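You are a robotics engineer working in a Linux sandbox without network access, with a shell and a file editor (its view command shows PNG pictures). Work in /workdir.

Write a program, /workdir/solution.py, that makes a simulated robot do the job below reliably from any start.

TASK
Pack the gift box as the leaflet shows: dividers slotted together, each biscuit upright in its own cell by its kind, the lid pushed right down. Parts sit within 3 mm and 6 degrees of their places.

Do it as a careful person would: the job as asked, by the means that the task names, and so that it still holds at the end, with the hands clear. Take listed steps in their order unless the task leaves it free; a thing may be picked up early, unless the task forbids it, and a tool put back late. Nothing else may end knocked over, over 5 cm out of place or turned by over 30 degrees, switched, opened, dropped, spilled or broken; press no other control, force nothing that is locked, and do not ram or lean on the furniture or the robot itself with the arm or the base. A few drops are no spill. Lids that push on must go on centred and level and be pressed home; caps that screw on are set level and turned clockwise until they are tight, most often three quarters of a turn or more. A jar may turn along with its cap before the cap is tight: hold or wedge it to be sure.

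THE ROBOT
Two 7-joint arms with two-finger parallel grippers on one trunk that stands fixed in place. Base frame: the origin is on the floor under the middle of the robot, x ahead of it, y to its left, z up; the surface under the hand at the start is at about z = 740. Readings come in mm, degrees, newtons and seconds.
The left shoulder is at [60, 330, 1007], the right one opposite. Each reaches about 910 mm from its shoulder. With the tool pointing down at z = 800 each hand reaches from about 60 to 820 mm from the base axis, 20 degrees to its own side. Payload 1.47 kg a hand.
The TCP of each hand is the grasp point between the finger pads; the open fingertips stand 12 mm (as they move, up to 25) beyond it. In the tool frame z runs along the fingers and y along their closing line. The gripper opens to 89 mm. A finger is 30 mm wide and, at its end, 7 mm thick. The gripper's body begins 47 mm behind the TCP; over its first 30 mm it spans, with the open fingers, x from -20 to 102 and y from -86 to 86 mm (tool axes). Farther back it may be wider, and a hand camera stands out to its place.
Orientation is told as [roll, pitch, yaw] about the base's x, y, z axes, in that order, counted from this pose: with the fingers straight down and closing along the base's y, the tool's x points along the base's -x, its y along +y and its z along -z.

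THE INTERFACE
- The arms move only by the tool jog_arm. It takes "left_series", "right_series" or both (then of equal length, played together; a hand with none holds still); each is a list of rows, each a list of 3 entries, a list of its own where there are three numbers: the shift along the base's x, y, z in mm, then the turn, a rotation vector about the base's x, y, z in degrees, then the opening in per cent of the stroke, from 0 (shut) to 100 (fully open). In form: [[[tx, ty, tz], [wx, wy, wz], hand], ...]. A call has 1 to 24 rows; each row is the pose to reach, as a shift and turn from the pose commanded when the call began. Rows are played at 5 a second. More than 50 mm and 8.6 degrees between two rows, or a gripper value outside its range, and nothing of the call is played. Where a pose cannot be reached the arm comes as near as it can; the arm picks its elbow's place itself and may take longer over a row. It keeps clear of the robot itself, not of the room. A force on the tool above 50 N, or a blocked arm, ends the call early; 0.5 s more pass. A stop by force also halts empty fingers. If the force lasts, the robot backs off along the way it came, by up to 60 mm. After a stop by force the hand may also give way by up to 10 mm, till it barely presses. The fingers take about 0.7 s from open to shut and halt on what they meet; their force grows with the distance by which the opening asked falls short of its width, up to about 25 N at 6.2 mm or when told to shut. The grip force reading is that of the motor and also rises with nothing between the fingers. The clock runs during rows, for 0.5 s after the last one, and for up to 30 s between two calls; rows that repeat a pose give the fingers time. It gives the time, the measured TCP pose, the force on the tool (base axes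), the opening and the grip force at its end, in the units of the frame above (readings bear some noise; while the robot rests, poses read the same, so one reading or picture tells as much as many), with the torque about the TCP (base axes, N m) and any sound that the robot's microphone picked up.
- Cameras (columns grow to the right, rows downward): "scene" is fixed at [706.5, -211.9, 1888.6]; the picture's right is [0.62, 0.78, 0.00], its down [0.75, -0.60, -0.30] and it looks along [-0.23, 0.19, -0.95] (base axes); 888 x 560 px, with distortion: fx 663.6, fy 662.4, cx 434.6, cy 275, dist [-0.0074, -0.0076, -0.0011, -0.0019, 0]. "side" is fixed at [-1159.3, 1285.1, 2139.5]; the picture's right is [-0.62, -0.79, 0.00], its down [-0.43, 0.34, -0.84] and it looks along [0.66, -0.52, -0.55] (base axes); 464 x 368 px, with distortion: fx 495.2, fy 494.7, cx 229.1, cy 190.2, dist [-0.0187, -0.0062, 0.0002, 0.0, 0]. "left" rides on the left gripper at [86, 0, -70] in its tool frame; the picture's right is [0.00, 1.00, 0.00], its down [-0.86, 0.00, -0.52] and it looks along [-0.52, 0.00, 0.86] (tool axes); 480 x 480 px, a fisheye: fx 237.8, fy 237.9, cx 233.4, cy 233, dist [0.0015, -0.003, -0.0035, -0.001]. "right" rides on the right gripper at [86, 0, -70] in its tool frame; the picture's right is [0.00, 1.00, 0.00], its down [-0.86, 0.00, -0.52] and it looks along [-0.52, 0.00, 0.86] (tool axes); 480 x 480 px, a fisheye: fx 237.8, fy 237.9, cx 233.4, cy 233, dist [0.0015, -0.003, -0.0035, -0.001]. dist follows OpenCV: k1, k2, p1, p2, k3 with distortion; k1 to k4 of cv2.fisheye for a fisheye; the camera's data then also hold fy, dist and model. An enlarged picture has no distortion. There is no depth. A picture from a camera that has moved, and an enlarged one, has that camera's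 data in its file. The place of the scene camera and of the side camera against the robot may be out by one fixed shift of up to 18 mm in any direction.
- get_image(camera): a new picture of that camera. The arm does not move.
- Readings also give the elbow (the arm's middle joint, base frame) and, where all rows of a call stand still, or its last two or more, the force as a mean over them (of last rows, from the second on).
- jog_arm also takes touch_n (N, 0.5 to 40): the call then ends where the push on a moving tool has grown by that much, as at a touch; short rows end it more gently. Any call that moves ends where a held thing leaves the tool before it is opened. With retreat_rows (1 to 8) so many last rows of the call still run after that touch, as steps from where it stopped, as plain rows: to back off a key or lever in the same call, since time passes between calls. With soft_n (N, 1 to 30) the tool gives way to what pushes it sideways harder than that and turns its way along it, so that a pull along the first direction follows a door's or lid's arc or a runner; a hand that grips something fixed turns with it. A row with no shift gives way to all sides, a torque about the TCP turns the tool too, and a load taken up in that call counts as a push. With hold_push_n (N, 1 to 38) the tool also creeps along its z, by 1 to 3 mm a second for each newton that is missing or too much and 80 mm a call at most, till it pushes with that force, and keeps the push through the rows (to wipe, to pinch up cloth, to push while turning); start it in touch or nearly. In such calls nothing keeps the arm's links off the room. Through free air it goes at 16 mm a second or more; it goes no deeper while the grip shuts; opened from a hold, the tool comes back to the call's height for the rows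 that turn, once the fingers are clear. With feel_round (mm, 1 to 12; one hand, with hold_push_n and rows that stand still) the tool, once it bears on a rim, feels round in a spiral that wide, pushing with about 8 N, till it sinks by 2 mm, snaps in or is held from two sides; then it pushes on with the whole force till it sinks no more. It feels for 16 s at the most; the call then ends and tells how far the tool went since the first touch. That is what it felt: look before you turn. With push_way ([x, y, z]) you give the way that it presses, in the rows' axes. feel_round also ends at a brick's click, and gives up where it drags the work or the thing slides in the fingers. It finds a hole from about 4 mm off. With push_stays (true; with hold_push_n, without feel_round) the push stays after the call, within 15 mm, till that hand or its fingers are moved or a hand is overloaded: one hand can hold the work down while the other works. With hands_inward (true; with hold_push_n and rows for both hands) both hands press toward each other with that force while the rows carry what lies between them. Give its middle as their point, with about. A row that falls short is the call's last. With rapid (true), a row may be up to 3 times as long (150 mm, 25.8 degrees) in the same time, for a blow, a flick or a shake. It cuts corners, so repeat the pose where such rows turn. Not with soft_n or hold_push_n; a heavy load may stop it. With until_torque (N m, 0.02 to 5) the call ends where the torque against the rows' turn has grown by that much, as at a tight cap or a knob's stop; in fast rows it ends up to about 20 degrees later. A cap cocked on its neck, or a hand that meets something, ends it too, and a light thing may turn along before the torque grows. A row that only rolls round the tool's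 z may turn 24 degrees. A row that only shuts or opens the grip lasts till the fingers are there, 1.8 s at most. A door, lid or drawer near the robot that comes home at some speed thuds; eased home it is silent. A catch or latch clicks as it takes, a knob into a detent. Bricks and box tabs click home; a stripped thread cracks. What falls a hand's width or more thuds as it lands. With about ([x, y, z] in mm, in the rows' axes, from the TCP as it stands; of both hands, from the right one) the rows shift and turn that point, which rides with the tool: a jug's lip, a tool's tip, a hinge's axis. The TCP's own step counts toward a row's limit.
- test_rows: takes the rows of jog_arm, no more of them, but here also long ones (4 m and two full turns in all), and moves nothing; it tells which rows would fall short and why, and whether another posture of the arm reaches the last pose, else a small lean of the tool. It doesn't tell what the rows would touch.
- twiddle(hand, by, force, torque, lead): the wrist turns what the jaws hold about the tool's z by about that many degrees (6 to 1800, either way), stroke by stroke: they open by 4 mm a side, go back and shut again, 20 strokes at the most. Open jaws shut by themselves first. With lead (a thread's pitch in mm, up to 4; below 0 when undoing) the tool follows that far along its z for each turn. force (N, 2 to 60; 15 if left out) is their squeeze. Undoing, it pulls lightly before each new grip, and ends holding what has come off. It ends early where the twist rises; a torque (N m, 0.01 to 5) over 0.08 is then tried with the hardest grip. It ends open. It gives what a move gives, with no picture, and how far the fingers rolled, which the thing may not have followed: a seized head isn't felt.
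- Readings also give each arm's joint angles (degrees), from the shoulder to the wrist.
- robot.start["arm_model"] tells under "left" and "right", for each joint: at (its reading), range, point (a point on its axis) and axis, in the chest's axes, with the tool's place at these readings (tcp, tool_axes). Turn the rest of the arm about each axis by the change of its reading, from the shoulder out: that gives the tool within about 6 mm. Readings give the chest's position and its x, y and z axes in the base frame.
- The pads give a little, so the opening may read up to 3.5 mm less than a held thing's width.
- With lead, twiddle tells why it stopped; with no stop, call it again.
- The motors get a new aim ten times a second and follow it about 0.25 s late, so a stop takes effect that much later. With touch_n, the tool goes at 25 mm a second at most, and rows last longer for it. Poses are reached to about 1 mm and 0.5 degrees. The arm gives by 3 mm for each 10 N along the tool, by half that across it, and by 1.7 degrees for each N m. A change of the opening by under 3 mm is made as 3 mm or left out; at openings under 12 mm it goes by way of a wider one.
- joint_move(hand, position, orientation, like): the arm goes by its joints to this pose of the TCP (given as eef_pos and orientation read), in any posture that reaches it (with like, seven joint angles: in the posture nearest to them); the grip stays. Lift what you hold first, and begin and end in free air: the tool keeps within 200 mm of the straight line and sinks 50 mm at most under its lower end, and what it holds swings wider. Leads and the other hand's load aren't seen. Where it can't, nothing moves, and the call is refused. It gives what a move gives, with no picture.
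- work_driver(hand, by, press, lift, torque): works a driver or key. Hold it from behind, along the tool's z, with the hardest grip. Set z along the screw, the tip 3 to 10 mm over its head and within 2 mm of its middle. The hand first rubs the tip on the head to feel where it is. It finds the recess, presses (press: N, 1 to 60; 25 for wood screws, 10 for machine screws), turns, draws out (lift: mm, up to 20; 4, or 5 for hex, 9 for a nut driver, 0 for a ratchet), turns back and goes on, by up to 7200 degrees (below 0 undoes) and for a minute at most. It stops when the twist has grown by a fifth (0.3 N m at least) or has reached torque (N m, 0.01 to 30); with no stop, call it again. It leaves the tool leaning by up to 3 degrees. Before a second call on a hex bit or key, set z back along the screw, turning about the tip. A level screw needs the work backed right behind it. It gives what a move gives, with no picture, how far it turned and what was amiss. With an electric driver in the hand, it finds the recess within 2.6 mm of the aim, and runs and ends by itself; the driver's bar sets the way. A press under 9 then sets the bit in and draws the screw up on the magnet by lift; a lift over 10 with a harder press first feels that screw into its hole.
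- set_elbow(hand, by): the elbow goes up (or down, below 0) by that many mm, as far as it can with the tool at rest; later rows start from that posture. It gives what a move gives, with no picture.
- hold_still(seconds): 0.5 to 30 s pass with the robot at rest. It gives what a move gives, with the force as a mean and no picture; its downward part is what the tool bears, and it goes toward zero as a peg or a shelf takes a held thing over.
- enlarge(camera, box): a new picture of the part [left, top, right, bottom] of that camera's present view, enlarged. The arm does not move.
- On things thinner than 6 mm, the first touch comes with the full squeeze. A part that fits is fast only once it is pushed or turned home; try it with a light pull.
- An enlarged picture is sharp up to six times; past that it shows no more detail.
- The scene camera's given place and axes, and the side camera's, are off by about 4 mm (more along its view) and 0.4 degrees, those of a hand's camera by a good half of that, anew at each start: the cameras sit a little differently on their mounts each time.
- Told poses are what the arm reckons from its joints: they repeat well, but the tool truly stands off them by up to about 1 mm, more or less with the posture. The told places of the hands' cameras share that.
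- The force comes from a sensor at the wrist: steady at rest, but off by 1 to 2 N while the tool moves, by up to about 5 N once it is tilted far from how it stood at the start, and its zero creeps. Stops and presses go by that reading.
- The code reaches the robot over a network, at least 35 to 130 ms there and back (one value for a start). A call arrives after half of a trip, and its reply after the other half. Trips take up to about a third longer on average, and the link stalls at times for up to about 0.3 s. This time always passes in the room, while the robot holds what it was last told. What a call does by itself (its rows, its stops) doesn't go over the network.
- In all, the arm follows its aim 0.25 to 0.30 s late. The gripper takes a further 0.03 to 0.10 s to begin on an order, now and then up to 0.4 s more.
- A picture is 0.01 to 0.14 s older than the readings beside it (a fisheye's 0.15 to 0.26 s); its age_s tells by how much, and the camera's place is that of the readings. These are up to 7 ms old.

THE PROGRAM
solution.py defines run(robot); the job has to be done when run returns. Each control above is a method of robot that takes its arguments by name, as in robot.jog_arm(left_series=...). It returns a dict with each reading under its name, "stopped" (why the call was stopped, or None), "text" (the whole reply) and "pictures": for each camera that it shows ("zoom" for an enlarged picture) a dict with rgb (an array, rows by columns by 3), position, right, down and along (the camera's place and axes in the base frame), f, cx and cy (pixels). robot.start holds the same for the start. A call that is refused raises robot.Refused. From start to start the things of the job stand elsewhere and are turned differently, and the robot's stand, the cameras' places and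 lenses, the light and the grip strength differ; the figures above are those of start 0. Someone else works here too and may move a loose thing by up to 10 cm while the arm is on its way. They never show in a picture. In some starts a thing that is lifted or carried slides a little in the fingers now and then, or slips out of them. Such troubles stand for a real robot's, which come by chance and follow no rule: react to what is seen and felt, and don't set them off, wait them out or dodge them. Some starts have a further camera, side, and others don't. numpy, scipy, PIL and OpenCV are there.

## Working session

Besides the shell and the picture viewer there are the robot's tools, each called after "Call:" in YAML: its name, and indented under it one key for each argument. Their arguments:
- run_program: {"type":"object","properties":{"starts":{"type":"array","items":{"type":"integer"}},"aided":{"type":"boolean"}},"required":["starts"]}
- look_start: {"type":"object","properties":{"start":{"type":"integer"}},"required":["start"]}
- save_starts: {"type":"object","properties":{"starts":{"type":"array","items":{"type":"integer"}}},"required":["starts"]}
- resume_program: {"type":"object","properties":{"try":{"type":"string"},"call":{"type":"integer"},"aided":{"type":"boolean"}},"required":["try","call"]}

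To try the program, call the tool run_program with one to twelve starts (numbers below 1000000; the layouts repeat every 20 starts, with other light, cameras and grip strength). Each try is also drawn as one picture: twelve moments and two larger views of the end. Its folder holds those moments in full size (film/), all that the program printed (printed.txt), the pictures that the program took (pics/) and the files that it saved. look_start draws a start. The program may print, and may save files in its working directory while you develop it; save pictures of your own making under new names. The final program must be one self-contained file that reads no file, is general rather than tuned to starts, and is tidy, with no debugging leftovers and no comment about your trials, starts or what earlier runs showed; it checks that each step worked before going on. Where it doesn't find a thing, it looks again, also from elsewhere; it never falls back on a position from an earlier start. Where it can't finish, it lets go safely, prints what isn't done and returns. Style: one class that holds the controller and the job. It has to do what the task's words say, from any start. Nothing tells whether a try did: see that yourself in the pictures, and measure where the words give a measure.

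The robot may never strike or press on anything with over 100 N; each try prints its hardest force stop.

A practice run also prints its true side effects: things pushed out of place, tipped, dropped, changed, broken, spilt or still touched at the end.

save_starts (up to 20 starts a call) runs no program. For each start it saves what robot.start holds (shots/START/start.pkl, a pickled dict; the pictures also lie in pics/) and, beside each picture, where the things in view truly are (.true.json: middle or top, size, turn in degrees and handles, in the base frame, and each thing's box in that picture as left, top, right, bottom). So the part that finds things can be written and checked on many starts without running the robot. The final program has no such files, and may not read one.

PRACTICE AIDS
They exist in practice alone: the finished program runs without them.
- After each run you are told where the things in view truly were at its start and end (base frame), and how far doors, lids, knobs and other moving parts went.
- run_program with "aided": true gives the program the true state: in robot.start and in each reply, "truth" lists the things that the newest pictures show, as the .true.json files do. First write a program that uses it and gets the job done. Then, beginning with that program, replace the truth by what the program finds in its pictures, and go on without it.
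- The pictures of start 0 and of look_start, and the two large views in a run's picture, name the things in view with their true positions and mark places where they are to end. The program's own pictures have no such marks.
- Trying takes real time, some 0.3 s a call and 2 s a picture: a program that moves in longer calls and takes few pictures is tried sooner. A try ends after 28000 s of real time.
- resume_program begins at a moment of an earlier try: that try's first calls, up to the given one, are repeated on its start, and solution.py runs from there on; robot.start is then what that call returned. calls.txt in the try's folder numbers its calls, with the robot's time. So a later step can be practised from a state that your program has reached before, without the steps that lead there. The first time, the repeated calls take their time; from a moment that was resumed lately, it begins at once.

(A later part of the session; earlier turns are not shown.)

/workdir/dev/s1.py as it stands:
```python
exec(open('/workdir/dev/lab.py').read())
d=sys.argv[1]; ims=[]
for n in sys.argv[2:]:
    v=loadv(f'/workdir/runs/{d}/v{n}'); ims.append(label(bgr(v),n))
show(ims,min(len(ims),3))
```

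View /workdir/v/m.png

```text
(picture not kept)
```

```bash
cd /workdir; grep -n "pack_biscuits" runs/021_start56/log.txt; awk '/> pack_biscuits/{f=1} f' runs/021_start56/log.txt | cut -c1-200 | grep -v "see_box\|seek_biscuits\|fit_shape" | sed -n '1,150p'
```

```text
173: 180.7 > pack_biscuits
 180.7 > pack_biscuits
 180.7 > find_biscuit chocolate
 185.9 > lift_elbow left T(470.0 386.0 1060.0|90.0 t0.0)
 188.0 < lift_elbow = True
 188.0   look v31 call 117 left T(470.5 385.8 1060.0|90.1 t0.2) w 88.8 J3 -4
 188.0   fit_biscuit [v31] chocolate [465.4 445.7 768. ] = B(chocolate [466.9 451.6 750.2] t0 s0.63)
 188.0 < find_biscuit = [left B(chocolate [466.9 451.6 750.2] t0 s0.63)]
 188.0 > measure_biscuit left B(chocolate [466.9 451.6 750.2] t0 s0.63)
 191.2   look v32 call 119 left T(417.0 442.5 832.8|100.6 t0.4) w 58.0 J3 -10
 192.9   look v33 call 121 left T(516.3 460.7 832.6|100.4 t0.4) w 58.0 J3 -9
 194.3   look v34 call 123 left T(466.6 451.5 822.8|100.4 t0.4) w 58.0 J3 -10
 194.3   fit_biscuit [v32 v33 v34] chocolate [466.9 451.6 750.2] = B(chocolate [466.7 444.5 766. ] t0 s0.75)
 194.3   fit_biscuit [v32 v33 v34] chocolate [466.7 444.5 766. ] = B(chocolate [466.7 444.3 766.4] t4 s0.81)
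 194.3 < measure_biscuit = B(chocolate [466.7 444.5 766. ] t0 s0.75)
 194.3 > take_biscuit left B(chocolate [466.7 444.5 766. ] t0 s0.75)
 198.9   call 127 left [466.5, 444.5, 792.8] [-0.1, -0.3, 100.4] F [-0.1, -0.1, 0.0] M [0.02, -0.02, 0.01] w 58.0 
 205.5 < take_biscuit = T(0.2 0.0 26.9|0.0 t0.3)
 205.5 > place_biscuit left chocolate T(0.2 0.0 26.9|0.0 t0.3)
 208.6   look v35 call 133 left T(451.6 22.5 841.8|73.0 t0.2) w 39.6 J3 17 HELD chocolate [-0.4  0.7 26.8] yaw 48.0 tilt 0 F 12.0
 209.9   call 135 left [453.8, 22.1, 807.8] [0.0, -0.5, 73.0] F [0.1, 0.1, -0.4] M [-0.02, 0.01, 0.01] w 39.6 
 214.9 < place_biscuit = None
 216.6   look v36 call 139 left T(558.0 101.6 930.5|73.3 t0.3) w 46.8 J3 13
 216.6   fit_biscuit [v36] chocolate [453.9  21.4 760. ] = B(chocolate [454.7  23.9 760. ] t0 s0.69)
 216.6   fit_biscuit [v36] chocolate [483.5 119.  760. ] = B(chocolate [485.1 117.3 760. ] t0 s0.09)
 216.6   fit_biscuit [v36] chocolate [600.3 -22.9 760. ] = B(chocolate [598.5 -29.8 760. ] t0 s0.14)
 216.6   fit_biscuit [v36] chocolate [629.9  74.7 760. ] = B(chocolate [631.5  73.4 760. ] t0 s0.13)
 216.6   fit_biscuit [v36] vanilla [468.7  70.2 760. ] = B(vanilla [466.4  59.9 760. ] t0 s0.10)
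 216.6   fit_biscuit [v36] vanilla [615.1  25.9 760. ] = B(vanilla [602.3  20.3 760. ] t0 s0.08)
 216.6   fit_biscuit [v36] vanilla [502.7   6.6 760. ] = B(vanilla [487.9   1.  760. ] t0 s0.16)
 216.6   fit_biscuit [v36] vanilla [581.1  89.5 760. ] = B(vanilla [571.7  91.6 760. ] t0 s0.11)
 216.6   fit_biscuit [v36] pistachio [551.5  -8.1 760. ] = B(pistachio [550.3   1.6 760. ] t0 s-0.05)
 216.6   fit_biscuit [v36] pistachio [532.3 104.3 760. ] = B(pistachio [523.4 105.6 760. ] t0 s-0.00)
 216.6   fit_biscuit [v36] pistachio [517.5  55.5 760. ] = B(pistachio [507.   54.4 760. ] t0 s-0.08)
 216.6   fit_biscuit [v36] pistachio [566.3  40.7 760. ] = B(pistachio [561.3  37.6 760. ] t0 s-0.06)
 216.6 > find_biscuit chocolate
 220.8   look v37 call 141 left T(469.1 386.4 1059.3|90.0 t0.3) w 46.8 J3 -3
 220.8   fit_biscuit [v37] chocolate [581.9 454.4 768. ] = B(chocolate [583.8 462.4 757.9] t0 s0.49)
 220.8 < find_biscuit = [left B(chocolate [583.8 462.4 757.9] t0 s0.49)]
 220.8 > measure_biscuit left B(chocolate [583.8 462.4 757.9] t0 s0.49)
 224.1   look v38 call 143 left T(465.9 440.2 840.4|100.7 t0.2) w 57.6 J3 -8
 226.1   look v39 call 145 left T(633.3 471.6 839.9|100.6 t0.3) w 57.6 J3 -6
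 227.9   look v40 call 147 left T(584.2 462.3 830.9|100.6 t0.4) w 57.6 J3 -6
 227.9   fit_biscuit [v38 v39 v40] chocolate [583.8 462.4 757.9] = B(chocolate [581.6 459.9 766.4] t0 s0.73)
 227.9   fit_biscuit [v38 v39 v40] chocolate [581.6 459.9 766.4] = B(chocolate [581.6 459.8 766.3] t3 s0.75)
 227.9 < measure_biscuit = B(chocolate [581.6 459.9 766.4] t0 s0.73)
 227.9 > take_biscuit left B(chocolate [581.6 459.9 766.4] t0 s0.73)
 232.8   call 151 left [581.0, 459.9, 794.0] [0.2, -0.1, 100.6] F [-0.2, -0.1, -0.1] M [0.0, -0.02, 0.0] w 57.6 
 239.4 < take_biscuit = T(0.1 0.0 27.7|0.0 t0.1)
 239.4 > place_biscuit left chocolate T(0.1 0.0 27.7|0.0 t0.1)
 242.1   look v41 call 157 left T(482.7 118.8 842.1|72.8 t0.5) w 39.2 J3 13 HELD chocolate [-0.4  0.  28.1] yaw 47.2 tilt 1 F 9.7
 243.4   call 159 left [484.4, 120.0, 806.9] [0.6, -0.2, 73.4] F [-0.2, 0.2, -0.2] M [-0.03, -0.03, 0.0] w 39.2 
 247.9 < place_biscuit = None
 249.4   look v42 call 163 left T(558.0 101.5 930.3|73.4 t0.4) w 46.8 J3 13
 249.4   fit_biscuit [v42] chocolate [483.3 119.2 760. ] = B(chocolate [485.9 120.4 760. ] t0 s0.70)
 249.4   fit_biscuit [v42] chocolate [600.2 -22.7 760. ] = B(chocolate [598.5 -30.2 760. ] t0 s0.14)
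 249.4   fit_biscuit [v42] chocolate [629.8  74.9 760. ] = B(chocolate [632.5  73.2 760. ] t0 s0.14)
 249.4   fit_biscuit [v42] vanilla [468.5  70.4 760. ] = B(vanilla [466.6  59.8 760. ] t0 s0.10)
 249.4   fit_biscuit [v42] vanilla [615.   26.1 760. ] = B(vanilla [603.5  20.5 760. ] t0 s0.11)
 249.4   fit_biscuit [v42] vanilla [502.6   6.8 760. ] = B(vanilla [488.2   1.5 760. ] t0 s0.14)
 249.4   fit_biscuit [v42] vanilla [580.9  89.7 760. ] = B(vanilla [571.3  91.5 760. ] t0 s0.11)
 249.4   fit_biscuit [v42] pistachio [551.4  -8.  760. ] = B(pistachio [546.8   2.8 760. ] t0 s-0.06)
 249.4   fit_biscuit [v42] pistachio [532.1 104.4 760. ] = B(pistachio [521.5 106.1 760. ] t0 s0.01)
 249.4   fit_biscuit [v42] pistachio [517.4  55.6 760. ] = B(pistachio [506.8  54.2 760. ] t0 s-0.07)
 249.4   fit_biscuit [v42] pistachio [566.2  40.9 760. ] = B(pistachio [561.3  37.8 760. ] t0 s-0.07)
 249.4 > find_biscuit chocolate
 253.8   look v43 call 165 left T(469.4 386.2 1059.7|89.8 t0.1) w 46.8 J3 -3
 253.8   fit_biscuit [v43] chocolate [382.1 467.8 768. ] = B(chocolate [372.  481.5 758.2] t0 s0.52)
 253.8 < find_biscuit = [left B(chocolate [372.  481.5 758.2] t0 s0.52)]
 253.8 > measure_biscuit left B(chocolate [372.  481.5 758.2] t0 s0.52)
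 257.0   look v44 call 167 left T(260.5 438.7 840.5|110.8 t0.3) w 57.6 J3 -14
 258.9   look v45 call 169 left T(419.1 500.1 840.3|110.4 t0.1) w 57.6 J3 -18
 260.3   look v46 call 171 left T(371.2 481.1 831.2|110.4 t0.2) w 57.6 J3 -18
 260.3   fit_biscuit [v44 v45 v46] chocolate [372.  481.5 758.2] = B(chocolate [373.5 478.7 766.4] t0 s0.72)
 260.3   fit_biscuit [v44 v45 v46] chocolate [373.5 478.7 766.4] = B(chocolate [373.6 478.4 766.5] t4 s0.75)
 260.3 < measure_biscuit = B(chocolate [373.5 478.7 766.4] t0 s0.72)
 260.3 > take_biscuit left B(chocolate [373.5 478.7 766.4] t0 s0.72)
 265.1   call 175 left [373.7, 479.1, 793.7] [0.0, 0.1, 110.4] F [0.1, 0.0, 0.0] M [0.01, 0.01, 0.01] w 57.6 
 271.8 < take_biscuit = T(0.3 0.0 27.5|0.0 t0.1)
 271.8 > place_biscuit left chocolate T(0.3 0.0 27.5|0.0 t0.1)
 275.4   look v47 call 181 left T(600.2 -22.6 842.2|73.6 t0.2) w 39.2 J3 10 HELD chocolate [ 0.3  0.1 28.2] yaw -16.6 tilt 0 F 9.8
 276.8   call 183 left [600.7, -22.1, 806.8] [0.0, 0.2, 73.1] F [0.1, -0.1, -0.2] M [0.01, 0.02, 0.0] w 39.2 
 281.2 < place_biscuit = None
 283.1   look v48 call 187 left T(557.4 101.9 929.2|73.1 t0.2) w 46.8 J3 12
 283.1   fit_biscuit [v48] chocolate [600.5 -22.8 760. ] = B(chocolate [602.3 -20.6 760. ] t0 s0.61)
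 283.1   fit_biscuit [v48] chocolate [630.1  74.8 760. ] = B(chocolate [633.1  73.  760. ] t0 s0.15)
 283.1   fit_biscuit [v48] vanilla [468.9  70.5 760. ] = B(vanilla [467.4  59.2 760. ] t0 s0.11)
 283.1   fit_biscuit [v48] vanilla [615.3  26.  760. ] = B(vanilla [601.6  18.5 760. ] t0 s0.15)
 283.1   fit_biscuit [v48] vanilla [502.9   6.8 760. ] = B(vanilla [488.2   1.5 760. ] t0 s0.14)
 283.1   fit_biscuit [v48] vanilla [581.3  89.6 760. ] = B(vanilla [571.8  91.5 760. ] t0 s0.09)
 283.1   fit_biscuit [v48] pistachio [551.7  -8.  760. ] = B(pistachio [550.4   1.6 760. ] t0 s-0.06)
 283.1   fit_biscuit [v48] pistachio [532.5 104.4 760. ] = B(pistachio [522.3 106.2 760. ] t0 s0.01)
 283.1   fit_biscuit [v48] pistachio [517.7  55.6 760. ] = B(pistachio [507.   54.2 760. ] t0 s-0.08)
 283.1   fit_biscuit [v48] pistachio [566.5  40.8 760. ] = B(pistachio [560.5  33.7 760. ] t0 s-0.07)
 283.1 > find_biscuit chocolate
 287.0   look v49 call 189 left T(469.8 385.8 1060.7|89.8 t0.3) w 46.8 J3 -4
 287.0   fit_biscuit [v49] None [702.6 253.3 768. ] = B(None [719.7 243.4 755.7] t180 s0.01)
 287.0   fit_biscuit [v49] chocolate [704.6 425.3 768. ] = B(chocolate [711.  432.7 748.1] t0 s0.35)
 287.0 < find_biscuit = [left B(chocolate [711.  432.7 748.1] t0 s0.35)]
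 287.0 > measure_biscuit left B(chocolate [711.  432.7 748.1] t0 s0.35)
 290.4   look v50 call 191 left T(612.3 391.4 830.1|90.7 t0.3) w 57.6 J3 -4
 292.5   look v51 call 193 left T(760.3 433.1 831.2|90.7 t0.2) w 57.6 J3 -2
 293.9   look v52 call 195 left T(710.6 433.2 820.1|90.7 t0.3) w 57.6 J3 -2
 293.9   fit_biscuit [v50 v51 v52] chocolate [711.  432.7 748.1] = B(chocolate [702.9 429.1 761.1] t0 s0.67)
 293.9   fit_biscuit [v50 v51 v52] chocolate [702.9 429.1 761.1] = B(chocolate [702.5 429.1 761.4] t19 s0.81)
 293.9 < measure_biscuit = B(chocolate [702.5 429.1 761.4] t19 s0.81)
 293.9 > take_biscuit left B(chocolate [702.5 429.1 761.4] t19 s0.81)
 300.4   call 199 left [705.2, 435.5, 787.3] [13.3, 1.9, 141.7] F [0.2, -0.2, -0.2] M [0.03, 0.02, -0.02] w 57.6 
 307.2 < take_biscuit = T(0.9 0.0 26.9|0.0 t14.9)
 307.2 > place_biscuit left chocolate T(0.9 0.0 26.9|0.0 t14.9)
 310.3   look v53 call 205 left T(632.6 81.6 840.2|73.0 t15.2) w 40.0 J3 11 HELD short div [34.8 26.9 96.6] yaw -0.0 tilt 0 F 11.4
 311.6   call 207 left [631.5, 82.6, 810.3] [0.2, 14.8, 73.2] F [0.1, -0.2, 0.0] M [0.04, 0.0, -0.02] w 40.0 
 315.9 < place_biscuit = None
 317.4   look v54 call 211 left T(557.1 101.0 930.0|72.8 t0.2) w 46.8 J3 8
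 317.4   fit_biscuit [v54] chocolate [629.   74.9 760. ] = B(chocolate [630.7  76.3 760. ] t0 s0.67)
 317.4   fit_biscuit [v54] vanilla [467.8  70.5 760. ] = B(vanilla [466.   59.3 760. ] t0 s0.10)
 317.4   fit_biscuit [v54] vanilla [614.2  26.1 760. ] = B(vanilla [602.1  18.3 760. ] t0 s0.20)
 317.4   fit_biscuit [v54] vanilla [501.8   6.9 760. ] = B(vanilla [488.9   5.7 760. ] t0 s0.14)
 317.4   fit_biscuit [v54] vanilla [580.2  89.7 760. ] = B(vanilla [570.4  91.3 760. ] t0 s0.11)
 317.4   fit_biscuit [v54] pistachio [550.6  -7.9 760. ] = B(pistachio [543.7  -1.  760. ] t0 s-0.05)
 317.4   fit_biscuit [v54] pistachio [531.4 104.5 760. ] = B(pistachio [521.4 106.2 760. ] t0 s0.01)
 317.4   fit_biscuit [v54] pistachio [516.6  55.7 760. ] = B(pistachio [506.1  54.4 760. ] t0 s-0.07)
 317.4   fit_biscuit [v54] pistachio [565.4  40.9 760. ] = B(pistachio [560.3  38.  760. ] t0 s-0.06)
 317.4 > find_biscuit vanilla
 321.0   look v55 call 213 left T(470.1 386.2 1059.9|90.1 t0.2) w 46.8 J3 -8
 321.0   fit_biscuit [v55] vanilla [476.5 341.9 768. ] = B(vanilla [477.6 338.9 777.4] t0 s0.57)
 321.0 < find_biscuit = [left B(vanilla [477.6 338.9 777.4] t0 s0.57)]
 321.0 > measure_biscuit left B(vanilla [477.6 338.9 777.4] t0 s0.57)
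 324.1   look v56 call 215 left T(371.9 314.9 860.1|80.4 t0.2) w 58.0 J3 -3
 326.2   look v57 call 217 left T(570.3 283.5 859.5|81.0 t0.1) w 58.0 J3 -2
 327.9   look v58 call 219 left T(477.4 338.6 850.0|80.5 t0.2) w 58.0 J3 -5
 327.9   fit_biscuit [v56 v57 v58] vanilla [477.6 338.9 777.4] = B(vanilla [477.8 339.6 766.4] t0 s0.75)
 327.9   fit_biscuit [v56 v57 v58] vanilla [477.8 339.6 766.4] = B(vanilla [477.8 340.1 766.3] t6 s0.74)
 327.9 < measure_biscuit = B(vanilla [477.8 339.6 766.4] t0 s0.75)
 327.9 > take_biscuit left B(vanilla [477.8 339.6 766.4] t0 s0.75)
 331.9   call 222 left [477.8, 339.1, 793.8] [0.0, 0.1, 50.5] F [-0.3, 0.1, -0.1] M [-0.02, -0.05, -0.01] w 58.0 
 338.4 < take_biscuit = T(-0.4 0.0 27.4|0.0 t0.1)
 338.4 > place_biscuit left vanilla T(-0.4 0.0 27.4|0.0 t0.1)
 342.1   look v59 call 228 left T(467.9 70.5 841.6|163.1 t0.1) w 39.2 J3 6 HELD vanilla s [-1.7  1.  27.6] yaw -48.1 tilt 0 F 9.7
 342.1 > find_box left v59
 342.1   seek_frame v59 = None
 342.1   call 229 left [472.9, 91.8, 927.1] [0.0, 0.2, 135.0] F [0.0, -0.2, -0.4] M [0.03, -0.01, -0.01] w 34.4 stopped in row 4 (left hand): the held thing left the tool; the commanded pose is now th
 344.2   look v60 call 230 left T(472.9 91.8 927.1|135.0 t0.2) w 34.4 J3 8
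 344.2   seek_frame v60 = T(541.6 48.7 740.5|163.3 t0.0)
 344.2 < find_box = None
 346.5   look v61 call 232 left T(468.4 70.0 842.1|163.3 t0.2) w 34.4 J3 7
 347.8   call 234 left [470.1, 71.0, 805.5] [-0.1, -0.1, 163.2] F [-0.2, 0.5, 0.3] M [-0.01, 0.0, -0.01] w 34.4 stopped in row 9 (left hand): the force on the tool changed by as much as was asked; the
 350.2 < place_biscuit = None
 353.1   look v62 call 237 left T(489.6 64.3 930.0|162.8 t0.1) w 34.4 J3 8
 353.1   fit_biscuit [v62] vanilla [468.7  70.6 760. ] = B(vanilla [466.7  79.  760. ] t0 s0.38)
 353.1   fit_biscuit [v62] vanilla [615.1  26.1 760. ] = B(vanilla [605.9  27.6 760. ] t0 s-0.01)
```

```bash
cd /workdir; awk '/> pack_biscuits/{f=1} f' runs/021_start56/log.txt | cut -c1-230 | grep -v "seek_biscuits\|fit_biscuit \[v[0-9]*\] .* 760. \]" | sed -n '185,330p'
```

```text
 409.9   look v74 call 280 left T(552.2 340.1 851.2|90.9 t0.2) w 57.6 J3 -14
 409.9   fit_biscuit [v72 v73 v74] vanilla [551.8 340.2 778.3] = B(vanilla [554.4 340.5 766.8] t0 s0.75)
 409.9   fit_biscuit [v72 v73 v74] vanilla [554.4 340.5 766.8] = B(vanilla [554.3 341.2 766.7] t11 s0.75)
 409.9 < measure_biscuit = B(vanilla [554.4 340.5 766.8] t0 s0.75)
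 409.9 > take_biscuit left B(vanilla [554.4 340.5 766.8] t0 s0.75)
 413.6   call 283 left [554.6, 341.0, 794.7] [0.1, 0.0, 90.3] F [0.0, 0.1, -0.1] M [-0.02, 0.01, -0.01] w 57.6 
 420.1 < take_biscuit = T(0.5 0.0 28.1|0.0 t0.0)
 420.1 > place_biscuit left vanilla T(0.5 0.0 28.1|0.0 t0.0)
 422.9   look v75 call 289 left T(468.2 70.0 842.1|163.2 t0.1) w 38.8 J3 -6 HELD vanilla s [-1.8  1.6 29.1] yaw -15.2 tilt 0 F 9.7
 422.9 > see_box left v75
 422.9   fit_shape [v75] S212 T(541.8 48.7 740.0|163.3 t0.0) = T(542.2 48.2 740.0|163.0 t0.0)
 422.9 < see_box = True
 424.2   call 291 left [468.8, 70.5, 829.6] [-0.1, 0.1, 163.2] F [0.2, 0.1, 0.3] M [-0.02, 0.0, -0.03] w 38.8 stopped in row 3 (left hand): the force on the tool changed by as much as was asked; the commanded pose now lies on the 
 427.6   look v76 call 294 left T(468.3 70.7 842.8|163.2 t0.1) w 38.8 J3 -6 HELD vanilla s [-2.   1.4 28.8] yaw -15.2 tilt 2 F 9.6
 427.6 > see_box left v76
 427.6   fit_shape [v76] S212 T(542.2 48.2 740.0|163.0 t0.0) = T(541.7 48.0 740.0|163.1 t0.0)
 427.6 < see_box = True
 428.9   call 296 left [469.0, 70.6, 829.4] [0.3, -0.1, 162.7] F [-0.1, -0.2, -0.1] M [0.01, 0.01, -0.02] w 38.8 stopped in row 3 (left hand): the force on the tool changed by as much as was asked; the commanded pose now lies on t
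 432.4   look v77 call 299 left T(467.6 69.5 843.1|163.4 t0.2) w 38.8 J3 -6 HELD vanilla s [-1.5  0.9 28.1] yaw -14.4 tilt 3 F 9.7
 432.4 > see_box left v77
 432.4   fit_shape [v77] S212 T(541.7 48.0 740.0|163.1 t0.0) = T(541.5 48.1 740.0|163.1 t0.0)
 432.4 < see_box = True
 433.7   call 301 left [468.2, 70.7, 829.0] [-0.1, -0.2, 163.2] F [0.2, 0.0, 0.7] M [0.0, 0.03, -0.01] w 38.8 stopped in row 3 (left hand): the force on the tool changed by as much as was asked; the commanded pose now lies on the 
 434.9 < place_biscuit = None
 438.7   call 304 left [554.7, 341.4, 794.5] [0.2, 0.2, 90.1] F [0.0, 0.1, -0.4] M [-0.02, 0.01, -0.02] w 38.8 stopped in row 17 (left hand): the force on the tool changed by as much as was asked; the commanded pose now lies on th
 447.4   look v78 call 308 left T(557.6 100.0 930.3|73.1 t0.0) w 50.4 J3 3
 447.4 > see_box left v78
 447.4   fit_shape [v78] S212 T(541.5 48.1 740.0|163.1 t0.0) = T(541.8 48.6 740.0|163.3 t0.0)
 447.4 < see_box = True
 447.4 > find_biscuit vanilla
 451.0   look v79 call 310 left T(469.8 386.8 1060.2|90.0 t0.1) w 50.4 J3 -12
 451.0   fit_biscuit [v79] vanilla [554.5 344.5 768. ] = B(vanilla [552.7 341.1 778.3] t0 s0.59)
 451.0 < find_biscuit = [left B(vanilla [552.7 341.1 778.3] t0 s0.59)]
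 451.0 > measure_biscuit left B(vanilla [552.7 341.1 778.3] t0 s0.59)
 453.7   look v80 call 312 left T(432.5 339.7 860.6|90.4 t0.2) w 58.4 J3 -9
 455.6   look v81 call 314 left T(603.3 341.7 860.8|90.9 t0.2) w 58.4 J3 -11
 457.0   look v82 call 316 left T(552.6 340.7 851.0|90.4 t0.3) w 58.4 J3 -11
 457.0   fit_biscuit [v80 v81 v82] vanilla [552.7 341.1 778.3] = B(vanilla [555.5 341.3 766.9] t0 s0.76)
 457.0   fit_biscuit [v80 v81 v82] vanilla [555.5 341.3 766.9] = B(vanilla [555.3 341.8 767. ] t9 s0.76)
 457.0 < measure_biscuit = B(vanilla [555.5 341.3 766.9] t0 s0.76)
 457.0 > take_biscuit left B(vanilla [555.5 341.3 766.9] t0 s0.76)
 460.7   call 319 left [555.9, 341.2, 795.1] [0.0, -0.4, 90.4] F [0.0, 0.0, -0.2] M [0.0, 0.0, -0.01] w 58.4 
 467.3 < take_biscuit = T(0.0 0.0 28.2|0.0 t0.4)
 467.3 > place_biscuit left vanilla T(0.0 0.0 28.2|0.0 t0.4)
 470.0   look v83 call 325 left T(469.2 70.3 843.3|163.0 t0.4) w 38.8 J3 -4 HELD vanilla s [-1.9  1.1 29.3] yaw -15.0 tilt 0 F 9.1
 470.0 > see_box left v83
 470.0   fit_shape [v83] S212 T(541.8 48.6 740.0|163.3 t0.0) = T(541.3 48.2 740.0|163.0 t0.0)
 470.0 < see_box = True
 471.3   call 327 left [468.8, 70.0, 829.8] [0.1, -0.5, 163.0] F [0.0, 0.0, 0.4] M [0.0, -0.01, -0.01] w 38.8 stopped in row 3 (left hand): the force on the tool changed by as much as was asked; the commanded pose now lies on the 
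 474.6   look v84 call 330 left T(468.4 70.5 843.1|163.0 t0.5) w 38.8 J3 -3 HELD vanilla s [-1.9  1.1 29.1] yaw -15.0 tilt 2 F 10.3
 474.6 > see_box left v84
 474.6   fit_shape [v84] S212 T(541.3 48.2 740.0|163.0 t0.0) = T(541.6 47.9 740.0|163.1 t0.0)
 474.6 < see_box = True
 475.9   call 332 left [469.0, 70.8, 829.8] [-0.2, -0.1, 163.5] F [0.1, 0.0, 0.2] M [-0.03, 0.03, 0.0] w 38.8 stopped in row 3 (left hand): the force on the tool changed by as much as was asked; the commanded pose now lies on the 
 479.3   look v85 call 335 left T(469.7 69.9 843.0|163.0 t0.5) w 38.8 J3 -3 HELD vanilla s [-2.4  0.6 29. ] yaw -15.0 tilt 3 F 10.2
 479.3 > see_box left v85
 479.3   fit_shape [v85] S212 T(541.6 47.9 740.0|163.1 t0.0) = T(541.5 47.9 740.0|163.1 t0.0)
 479.3 < see_box = True
 480.6   call 337 left [469.0, 69.4, 829.8] [0.1, -0.4, 163.0] F [0.4, 0.0, 1.0] M [-0.02, -0.04, -0.01] w 38.8 stopped in row 3 (left hand): the force on the tool changed by as much as was asked; the commanded pose now lies on th
 481.8 < place_biscuit = None
 485.5   call 340 left [556.2, 341.7, 794.7] [0.0, -0.3, 90.1] F [-0.1, 0.0, -0.4] M [0.0, -0.01, -0.02] w 38.8 stopped in row 17 (left hand): the force on the tool changed by as much as was asked; the commanded pose now lies on t
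 494.6   look v86 call 344 left T(557.5 100.3 930.2|73.4 t0.2) w 51.2 J3 5
 494.6 > see_box left v86
 494.6   fit_shape [v86] S212 T(541.5 47.9 740.0|163.1 t0.0) = T(541.8 48.6 740.0|163.2 t0.0)
 494.6 < see_box = True
 494.6 > find_biscuit vanilla
 498.4   look v87 call 346 left T(469.6 386.5 1059.6|89.6 t0.4) w 51.2 J3 -10
 498.4   fit_biscuit [v87] vanilla [556.  346.5 768. ] = B(vanilla [554.7 341.4 777. ] t0 s0.57)
 498.4 < find_biscuit = [left B(vanilla [554.7 341.4 777. ] t0 s0.57)]
 498.4 > measure_biscuit left B(vanilla [554.7 341.4 777. ] t0 s0.57)
 500.9   look v88 call 348 left T(449.9 317.4 859.8|80.8 t0.4) w 58.4 J3 -6
 503.0   look v89 call 350 left T(647.2 285.9 858.8|80.4 t0.1) w 58.4 J3 -6
 504.6   look v90 call 352 left T(554.2 341.9 849.7|80.9 t0.3) w 58.4 J3 -8
 504.6   fit_biscuit [v88 v89 v90] vanilla [554.7 341.4 777. ] = B(vanilla [556.8 342.5 766.3] t0 s0.74)
 504.6   fit_biscuit [v88 v89 v90] vanilla [556.8 342.5 766.3] = B(vanilla [556.8 342.8 766.4] t5 s0.74)
 504.6 < measure_biscuit = B(vanilla [556.8 342.5 766.3] t0 s0.74)
 504.6 > take_biscuit left B(vanilla [556.8 342.5 766.3] t0 s0.74)
 507.6   call 355 left [556.4, 342.2, 793.7] [-0.2, 0.0, 80.9] F [-0.1, 0.2, 0.1] M [-0.04, -0.02, -0.02] w 58.4 
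 513.1 < take_biscuit = T(-0.4 0.0 27.5|0.0 t0.0)
 513.1 > place_biscuit left vanilla T(-0.4 0.0 27.5|0.0 t0.0)
 516.0   look v91 call 360 left T(469.2 70.0 842.5|162.8 t0.2) w 40.4 J3 -1 HELD vanilla s [-2.1  0.7 27.5] yaw -5.8 tilt 0 F 5.5
 516.0 > see_box left v91
 516.0   fit_shape [v91] S212 T(541.8 48.6 740.0|163.2 t0.0) = T(541.8 48.2 740.0|163.0 t0.0)
 516.0 < see_box = True
 517.2   call 362 left [469.6, 70.9, 828.3] [0.1, 0.2, 163.3] F [-0.1, 0.2, -0.3] M [-0.04, -0.01, -0.02] w 40.4 stopped in row 3 (left hand): the force on the tool changed by as much as was asked; the commanded pose now lies on t
 520.6   look v92 call 365 left T(468.8 70.7 842.6|163.3 t0.2) w 40.4 J3 -1 HELD vanilla s [-1.6  1.1 26.6] yaw -6.3 tilt 3 F 5.5
 520.6 > see_box left v92
 520.6   fit_shape [v92] S212 T(541.8 48.2 740.0|163.0 t0.0) = T(542.1 48.0 740.0|163.1 t0.0)
 520.6 < see_box = True
 521.9   call 367 left [469.6, 69.6, 827.1] [0.2, -0.4, 162.8] F [-0.3, 0.3, -0.5] M [-0.04, -0.05, -0.01] w 40.8 stopped in row 3 (left hand): the force on the tool changed by as much as was asked; the commanded pose now lies on 
 525.3   look v93 call 370 left T(469.3 70.3 842.3|163.3 t0.2) w 40.8 J3 -1 HELD vanilla s [-2.1  1.  25.3] yaw -7.3 tilt 7 F 6.3
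 525.3 > see_box left v93
 525.3   fit_shape [v93] S212 T(542.1 48.0 740.0|163.1 t0.0) = T(541.6 48.1 740.0|163.1 t0.0)
 525.3 < see_box = True
 526.5   call 372 left [469.3, 69.8, 825.7] [-0.2, 0.0, 162.8] F [-0.1, 0.1, 0.4] M [-0.06, -0.04, -0.03] w 40.8 stopped in row 4 (left hand): the force on the tool changed by as much as was asked; the commanded pose now lies on t
 528.0 < place_biscuit = None
 531.9   call 375 left [556.9, 341.6, 791.6] [0.0, 0.1, 81.2] F [-0.3, 0.4, -0.4] M [-0.07, -0.03, -0.02] w 40.0 stopped in row 19 (left hand): the force on the tool changed by as much as was asked; the commanded pose now lies on 
 541.0   look v94 call 379 left T(557.6 100.6 930.0|73.2 t0.2) w 52.4 J3 7
 541.0 > see_box left v94
 541.0   fit_shape [v94] S212 T(541.6 48.1 740.0|163.1 t0.0) = T(542.0 48.7 740.0|163.2 t0.0)
 541.0 < see_box = True
 541.0 > find_biscuit vanilla
 544.3   look v95 call 381 left T(469.4 386.9 1059.9|90.1 t0.3) w 52.4 J3 -8
 544.3   fit_biscuit [v95] vanilla [556.9 344.2 768. ] = B(vanilla [555.3 339.7 778.4] t0 s0.58)
 544.3 < find_biscuit = [left B(vanilla [555.3 339.7 778.4] t0 s0.58)]
 544.3 > measure_biscuit left B(vanilla [555.3 339.7 778.4] t0 s0.58)
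 546.8   look v96 call 383 left T(451.1 316.1 860.8|80.2 t0.2) w 57.6 J3 -4
 548.8   look v97 call 385 left T(647.2 283.4 861.3|80.8 t0.1) w 57.6 J3 -3
 550.4   look v98 call 387 left T(554.7 340.0 851.0|80.7 t0.1) w 57.6 J3 -4
 550.4   fit_biscuit [v96 v97 v98] vanilla [555.3 339.7 778.4] = B(vanilla [557.4 340.6 766.5] t0 s0.76)
 550.4   fit_biscuit [v96 v97 v98] vanilla [557.4 340.6 766.5] = B(vanilla [557.4 340.8 766.4] t2 s0.75)
 550.4 < measure_biscuit = B(vanilla [557.4 340.6 766.5] t0 s0.76)
 550.4 > take_biscuit left B(vanilla [557.4 340.6 766.5] t0 s0.76)
 553.5   call 390 left [557.4, 340.5, 793.8] [-0.2, 0.4, 80.7] F [0.0, 0.1, -0.1] M [-0.02, -0.01, -0.02] w 57.6 
 559.9 < take_biscuit = T(-0.3 0.0 27.5|0.0 t0.3)
 559.9 > place_biscuit left vanilla T(-0.3 0.0 27.5|0.0 t0.3)
 562.8   look v99 call 396 left T(468.5 70.8 842.5|163.0 t0.2) w 38.8 J3 -1 HELD vanilla s [-1.3  1.3 27.5] yaw -15.0 tilt 0 F 9.8
 562.8 > see_box left v99
 562.8   fit_shape [v99] S212 T(542.0 48.7 740.0|163.2 t0.0) = T(541.9 47.9 740.0|163.0 t0.0)
 562.8 < see_box = True
 564.0   call 398 left [469.3, 70.8, 828.8] [-0.1, 0.2, 163.0] F [-0.1, 0.0, 0.3] M [-0.03, -0.02, -0.02] w 39.2 stopped in row 2 (left hand): the force on the tool changed by as much as was asked; the commanded pose now lies on t
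 567.3   look v100 call 401 left T(468.8 70.4 843.1|163.0 t0.7) w 39.2 J3 -0 HELD vanilla s [-1.9  0.8 28.1] yaw -15.0 tilt 1 F 10.2
 567.3 > see_box left v100
 567.3   fit_shape [v100] S212 T(541.9 47.9 740.0|163.0 t0.0) = T(541.6 48.1 740.0|163.1 t0.0)
 567.3 < see_box = True
 568.5   call 403 left [469.4, 69.5, 828.7] [-0.1, 0.3, 163.0] F [0.1, 0.0, 0.3] M [0.0, 0.0, -0.01] w 39.2 stopped in row 3 (left hand): the force on the tool changed by as much as was asked; the commanded pose now lies on the 
 571.9   look v101 call 406 left T(469.1 70.6 843.7|163.0 t0.3) w 39.2 J3 -0 HELD vanilla s [-2.   1.2 27.7] yaw -15.0 tilt 2 F 10.2
 571.9 > see_box left v101
 571.9   fit_shape [v101] S212 T(541.6 48.1 740.0|163.1 t0.0) = T(541.8 48.1 740.0|163.1 t0.0)
 571.9 < see_box = True
 573.1   call 408 left [468.8, 69.3, 828.9] [0.2, 0.4, 163.5] F [0.0, 0.1, 1.0] M [-0.05, 0.01, -0.02] w 39.2 stopped in row 3 (left hand): the force on the tool changed by as much as was asked; the commanded pose now lies on the 
 574.3 < place_biscuit = None
 578.5   call 411 left [557.9, 340.8, 793.4] [-0.4, 0.2, 80.7] F [0.0, 0.5, -0.4] M [-0.08, -0.01, -0.02] w 39.2 stopped in row 18 (left hand): the force on the tool changed by as much as was asked; the commanded pose now lies on 
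 587.3   look v102 call 415 left T(558.0 99.6 930.4|72.8 t0.2) w 51.6 J3 8
 587.3 > see_box left v102
 587.3   fit_shape [v102] S212 T(541.8 48.1 740.0|163.1 t0.0) = T(542.2 48.5 740.0|163.2 t0.0)
 587.3 < see_box = True
 587.3 > find_biscuit vanilla
 590.9   look v103 call 417 left T(469.9 386.9 1059.2|90.0 t0.3) w 51.6 J3 -8
 590.9   fit_biscuit [v103] vanilla [559.  344.5 768. ] = B(vanilla [556.2 339.5 779.7] t0 s0.58)
 590.9 < find_biscuit = [left B(vanilla [556.2 339.5 779.7] t0 s0.58)]
 590.9 > measure_biscuit left B(vanilla [556.2 339.5 779.7] t0 s0.58)
 593.6   look v104 call 419 left T(451.1 315.7 862.5|80.6 t0.1) w 58.4 J3 -4
 595.7   look v105 call 421 left T(647.8 283.8 862.0|80.6 t0.1) w 58.4 J3 -2
 597.5   look v106 call 423 left T(556.7 339.5 852.1|80.5 t0.2) w 58.4 J3 -3
 597.5   fit_biscuit [v104 v105 v106] vanilla [556.2 339.5 779.7] = B(vanilla [559.  340.8 766.1] t0 s0.74)
```

```bash
cd /workdir; python3 dev/s1.py 021_start56 59 60 61 62 63 66
```

```text
(no output)
```

View /workdir/v/m.png

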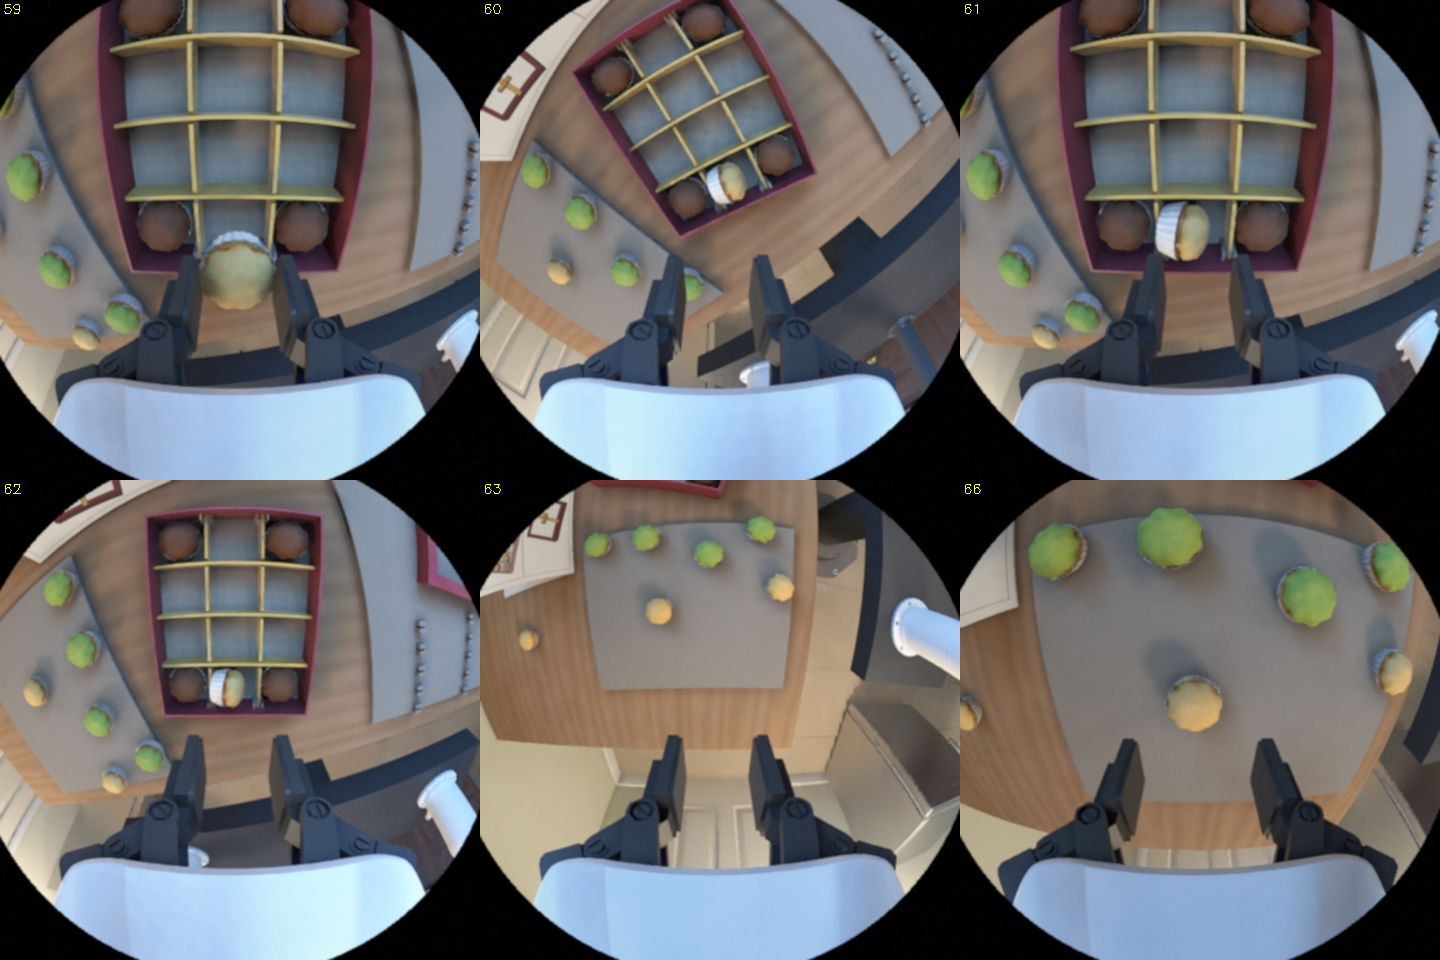

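```bash
cd /workdir; for s in 44 56 46; do d=runs/021_start$s; ls $d | grep -c pkl; stat -c '%y %n' $d/v1.pkl $d/v30.pkl $d/log.txt $d/film.png; done; nproc; uptime
```

```text
30
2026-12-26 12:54:04.724685166 +0000 runs/021_start44/v1.pkl
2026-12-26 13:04:03.720041786 +0000 runs/021_start44/v30.pkl
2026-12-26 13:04:56.508685166 +0000 runs/021_start44/log.txt
1970-01-01 00:00:00.000000000 +0000 runs/021_start44/film.png
278
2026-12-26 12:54:04.860685166 +0000 runs/021_start56/v1.pkl
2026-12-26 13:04:00.001027467 +0000 runs/021_start56/v30.pkl
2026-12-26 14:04:11.268685166 +0000 runs/021_start56/log.txt
1970-01-01 00:00:00.000000000 +0000 runs/021_start56/film.png
128
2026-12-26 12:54:04.292685166 +0000 runs/021_start46/v1.pkl
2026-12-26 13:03:18.890178795 +0000 runs/021_start46/v30.pkl
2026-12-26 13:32:38.968685166 +0000 runs/021_start46/log.txt
1970-01-01 00:00:00.000000000 +0000 runs/021_start46/film.png
2
 14:07:14 up  5:47,  0 users,  load average: 0.17, 0.12, 0.05
```

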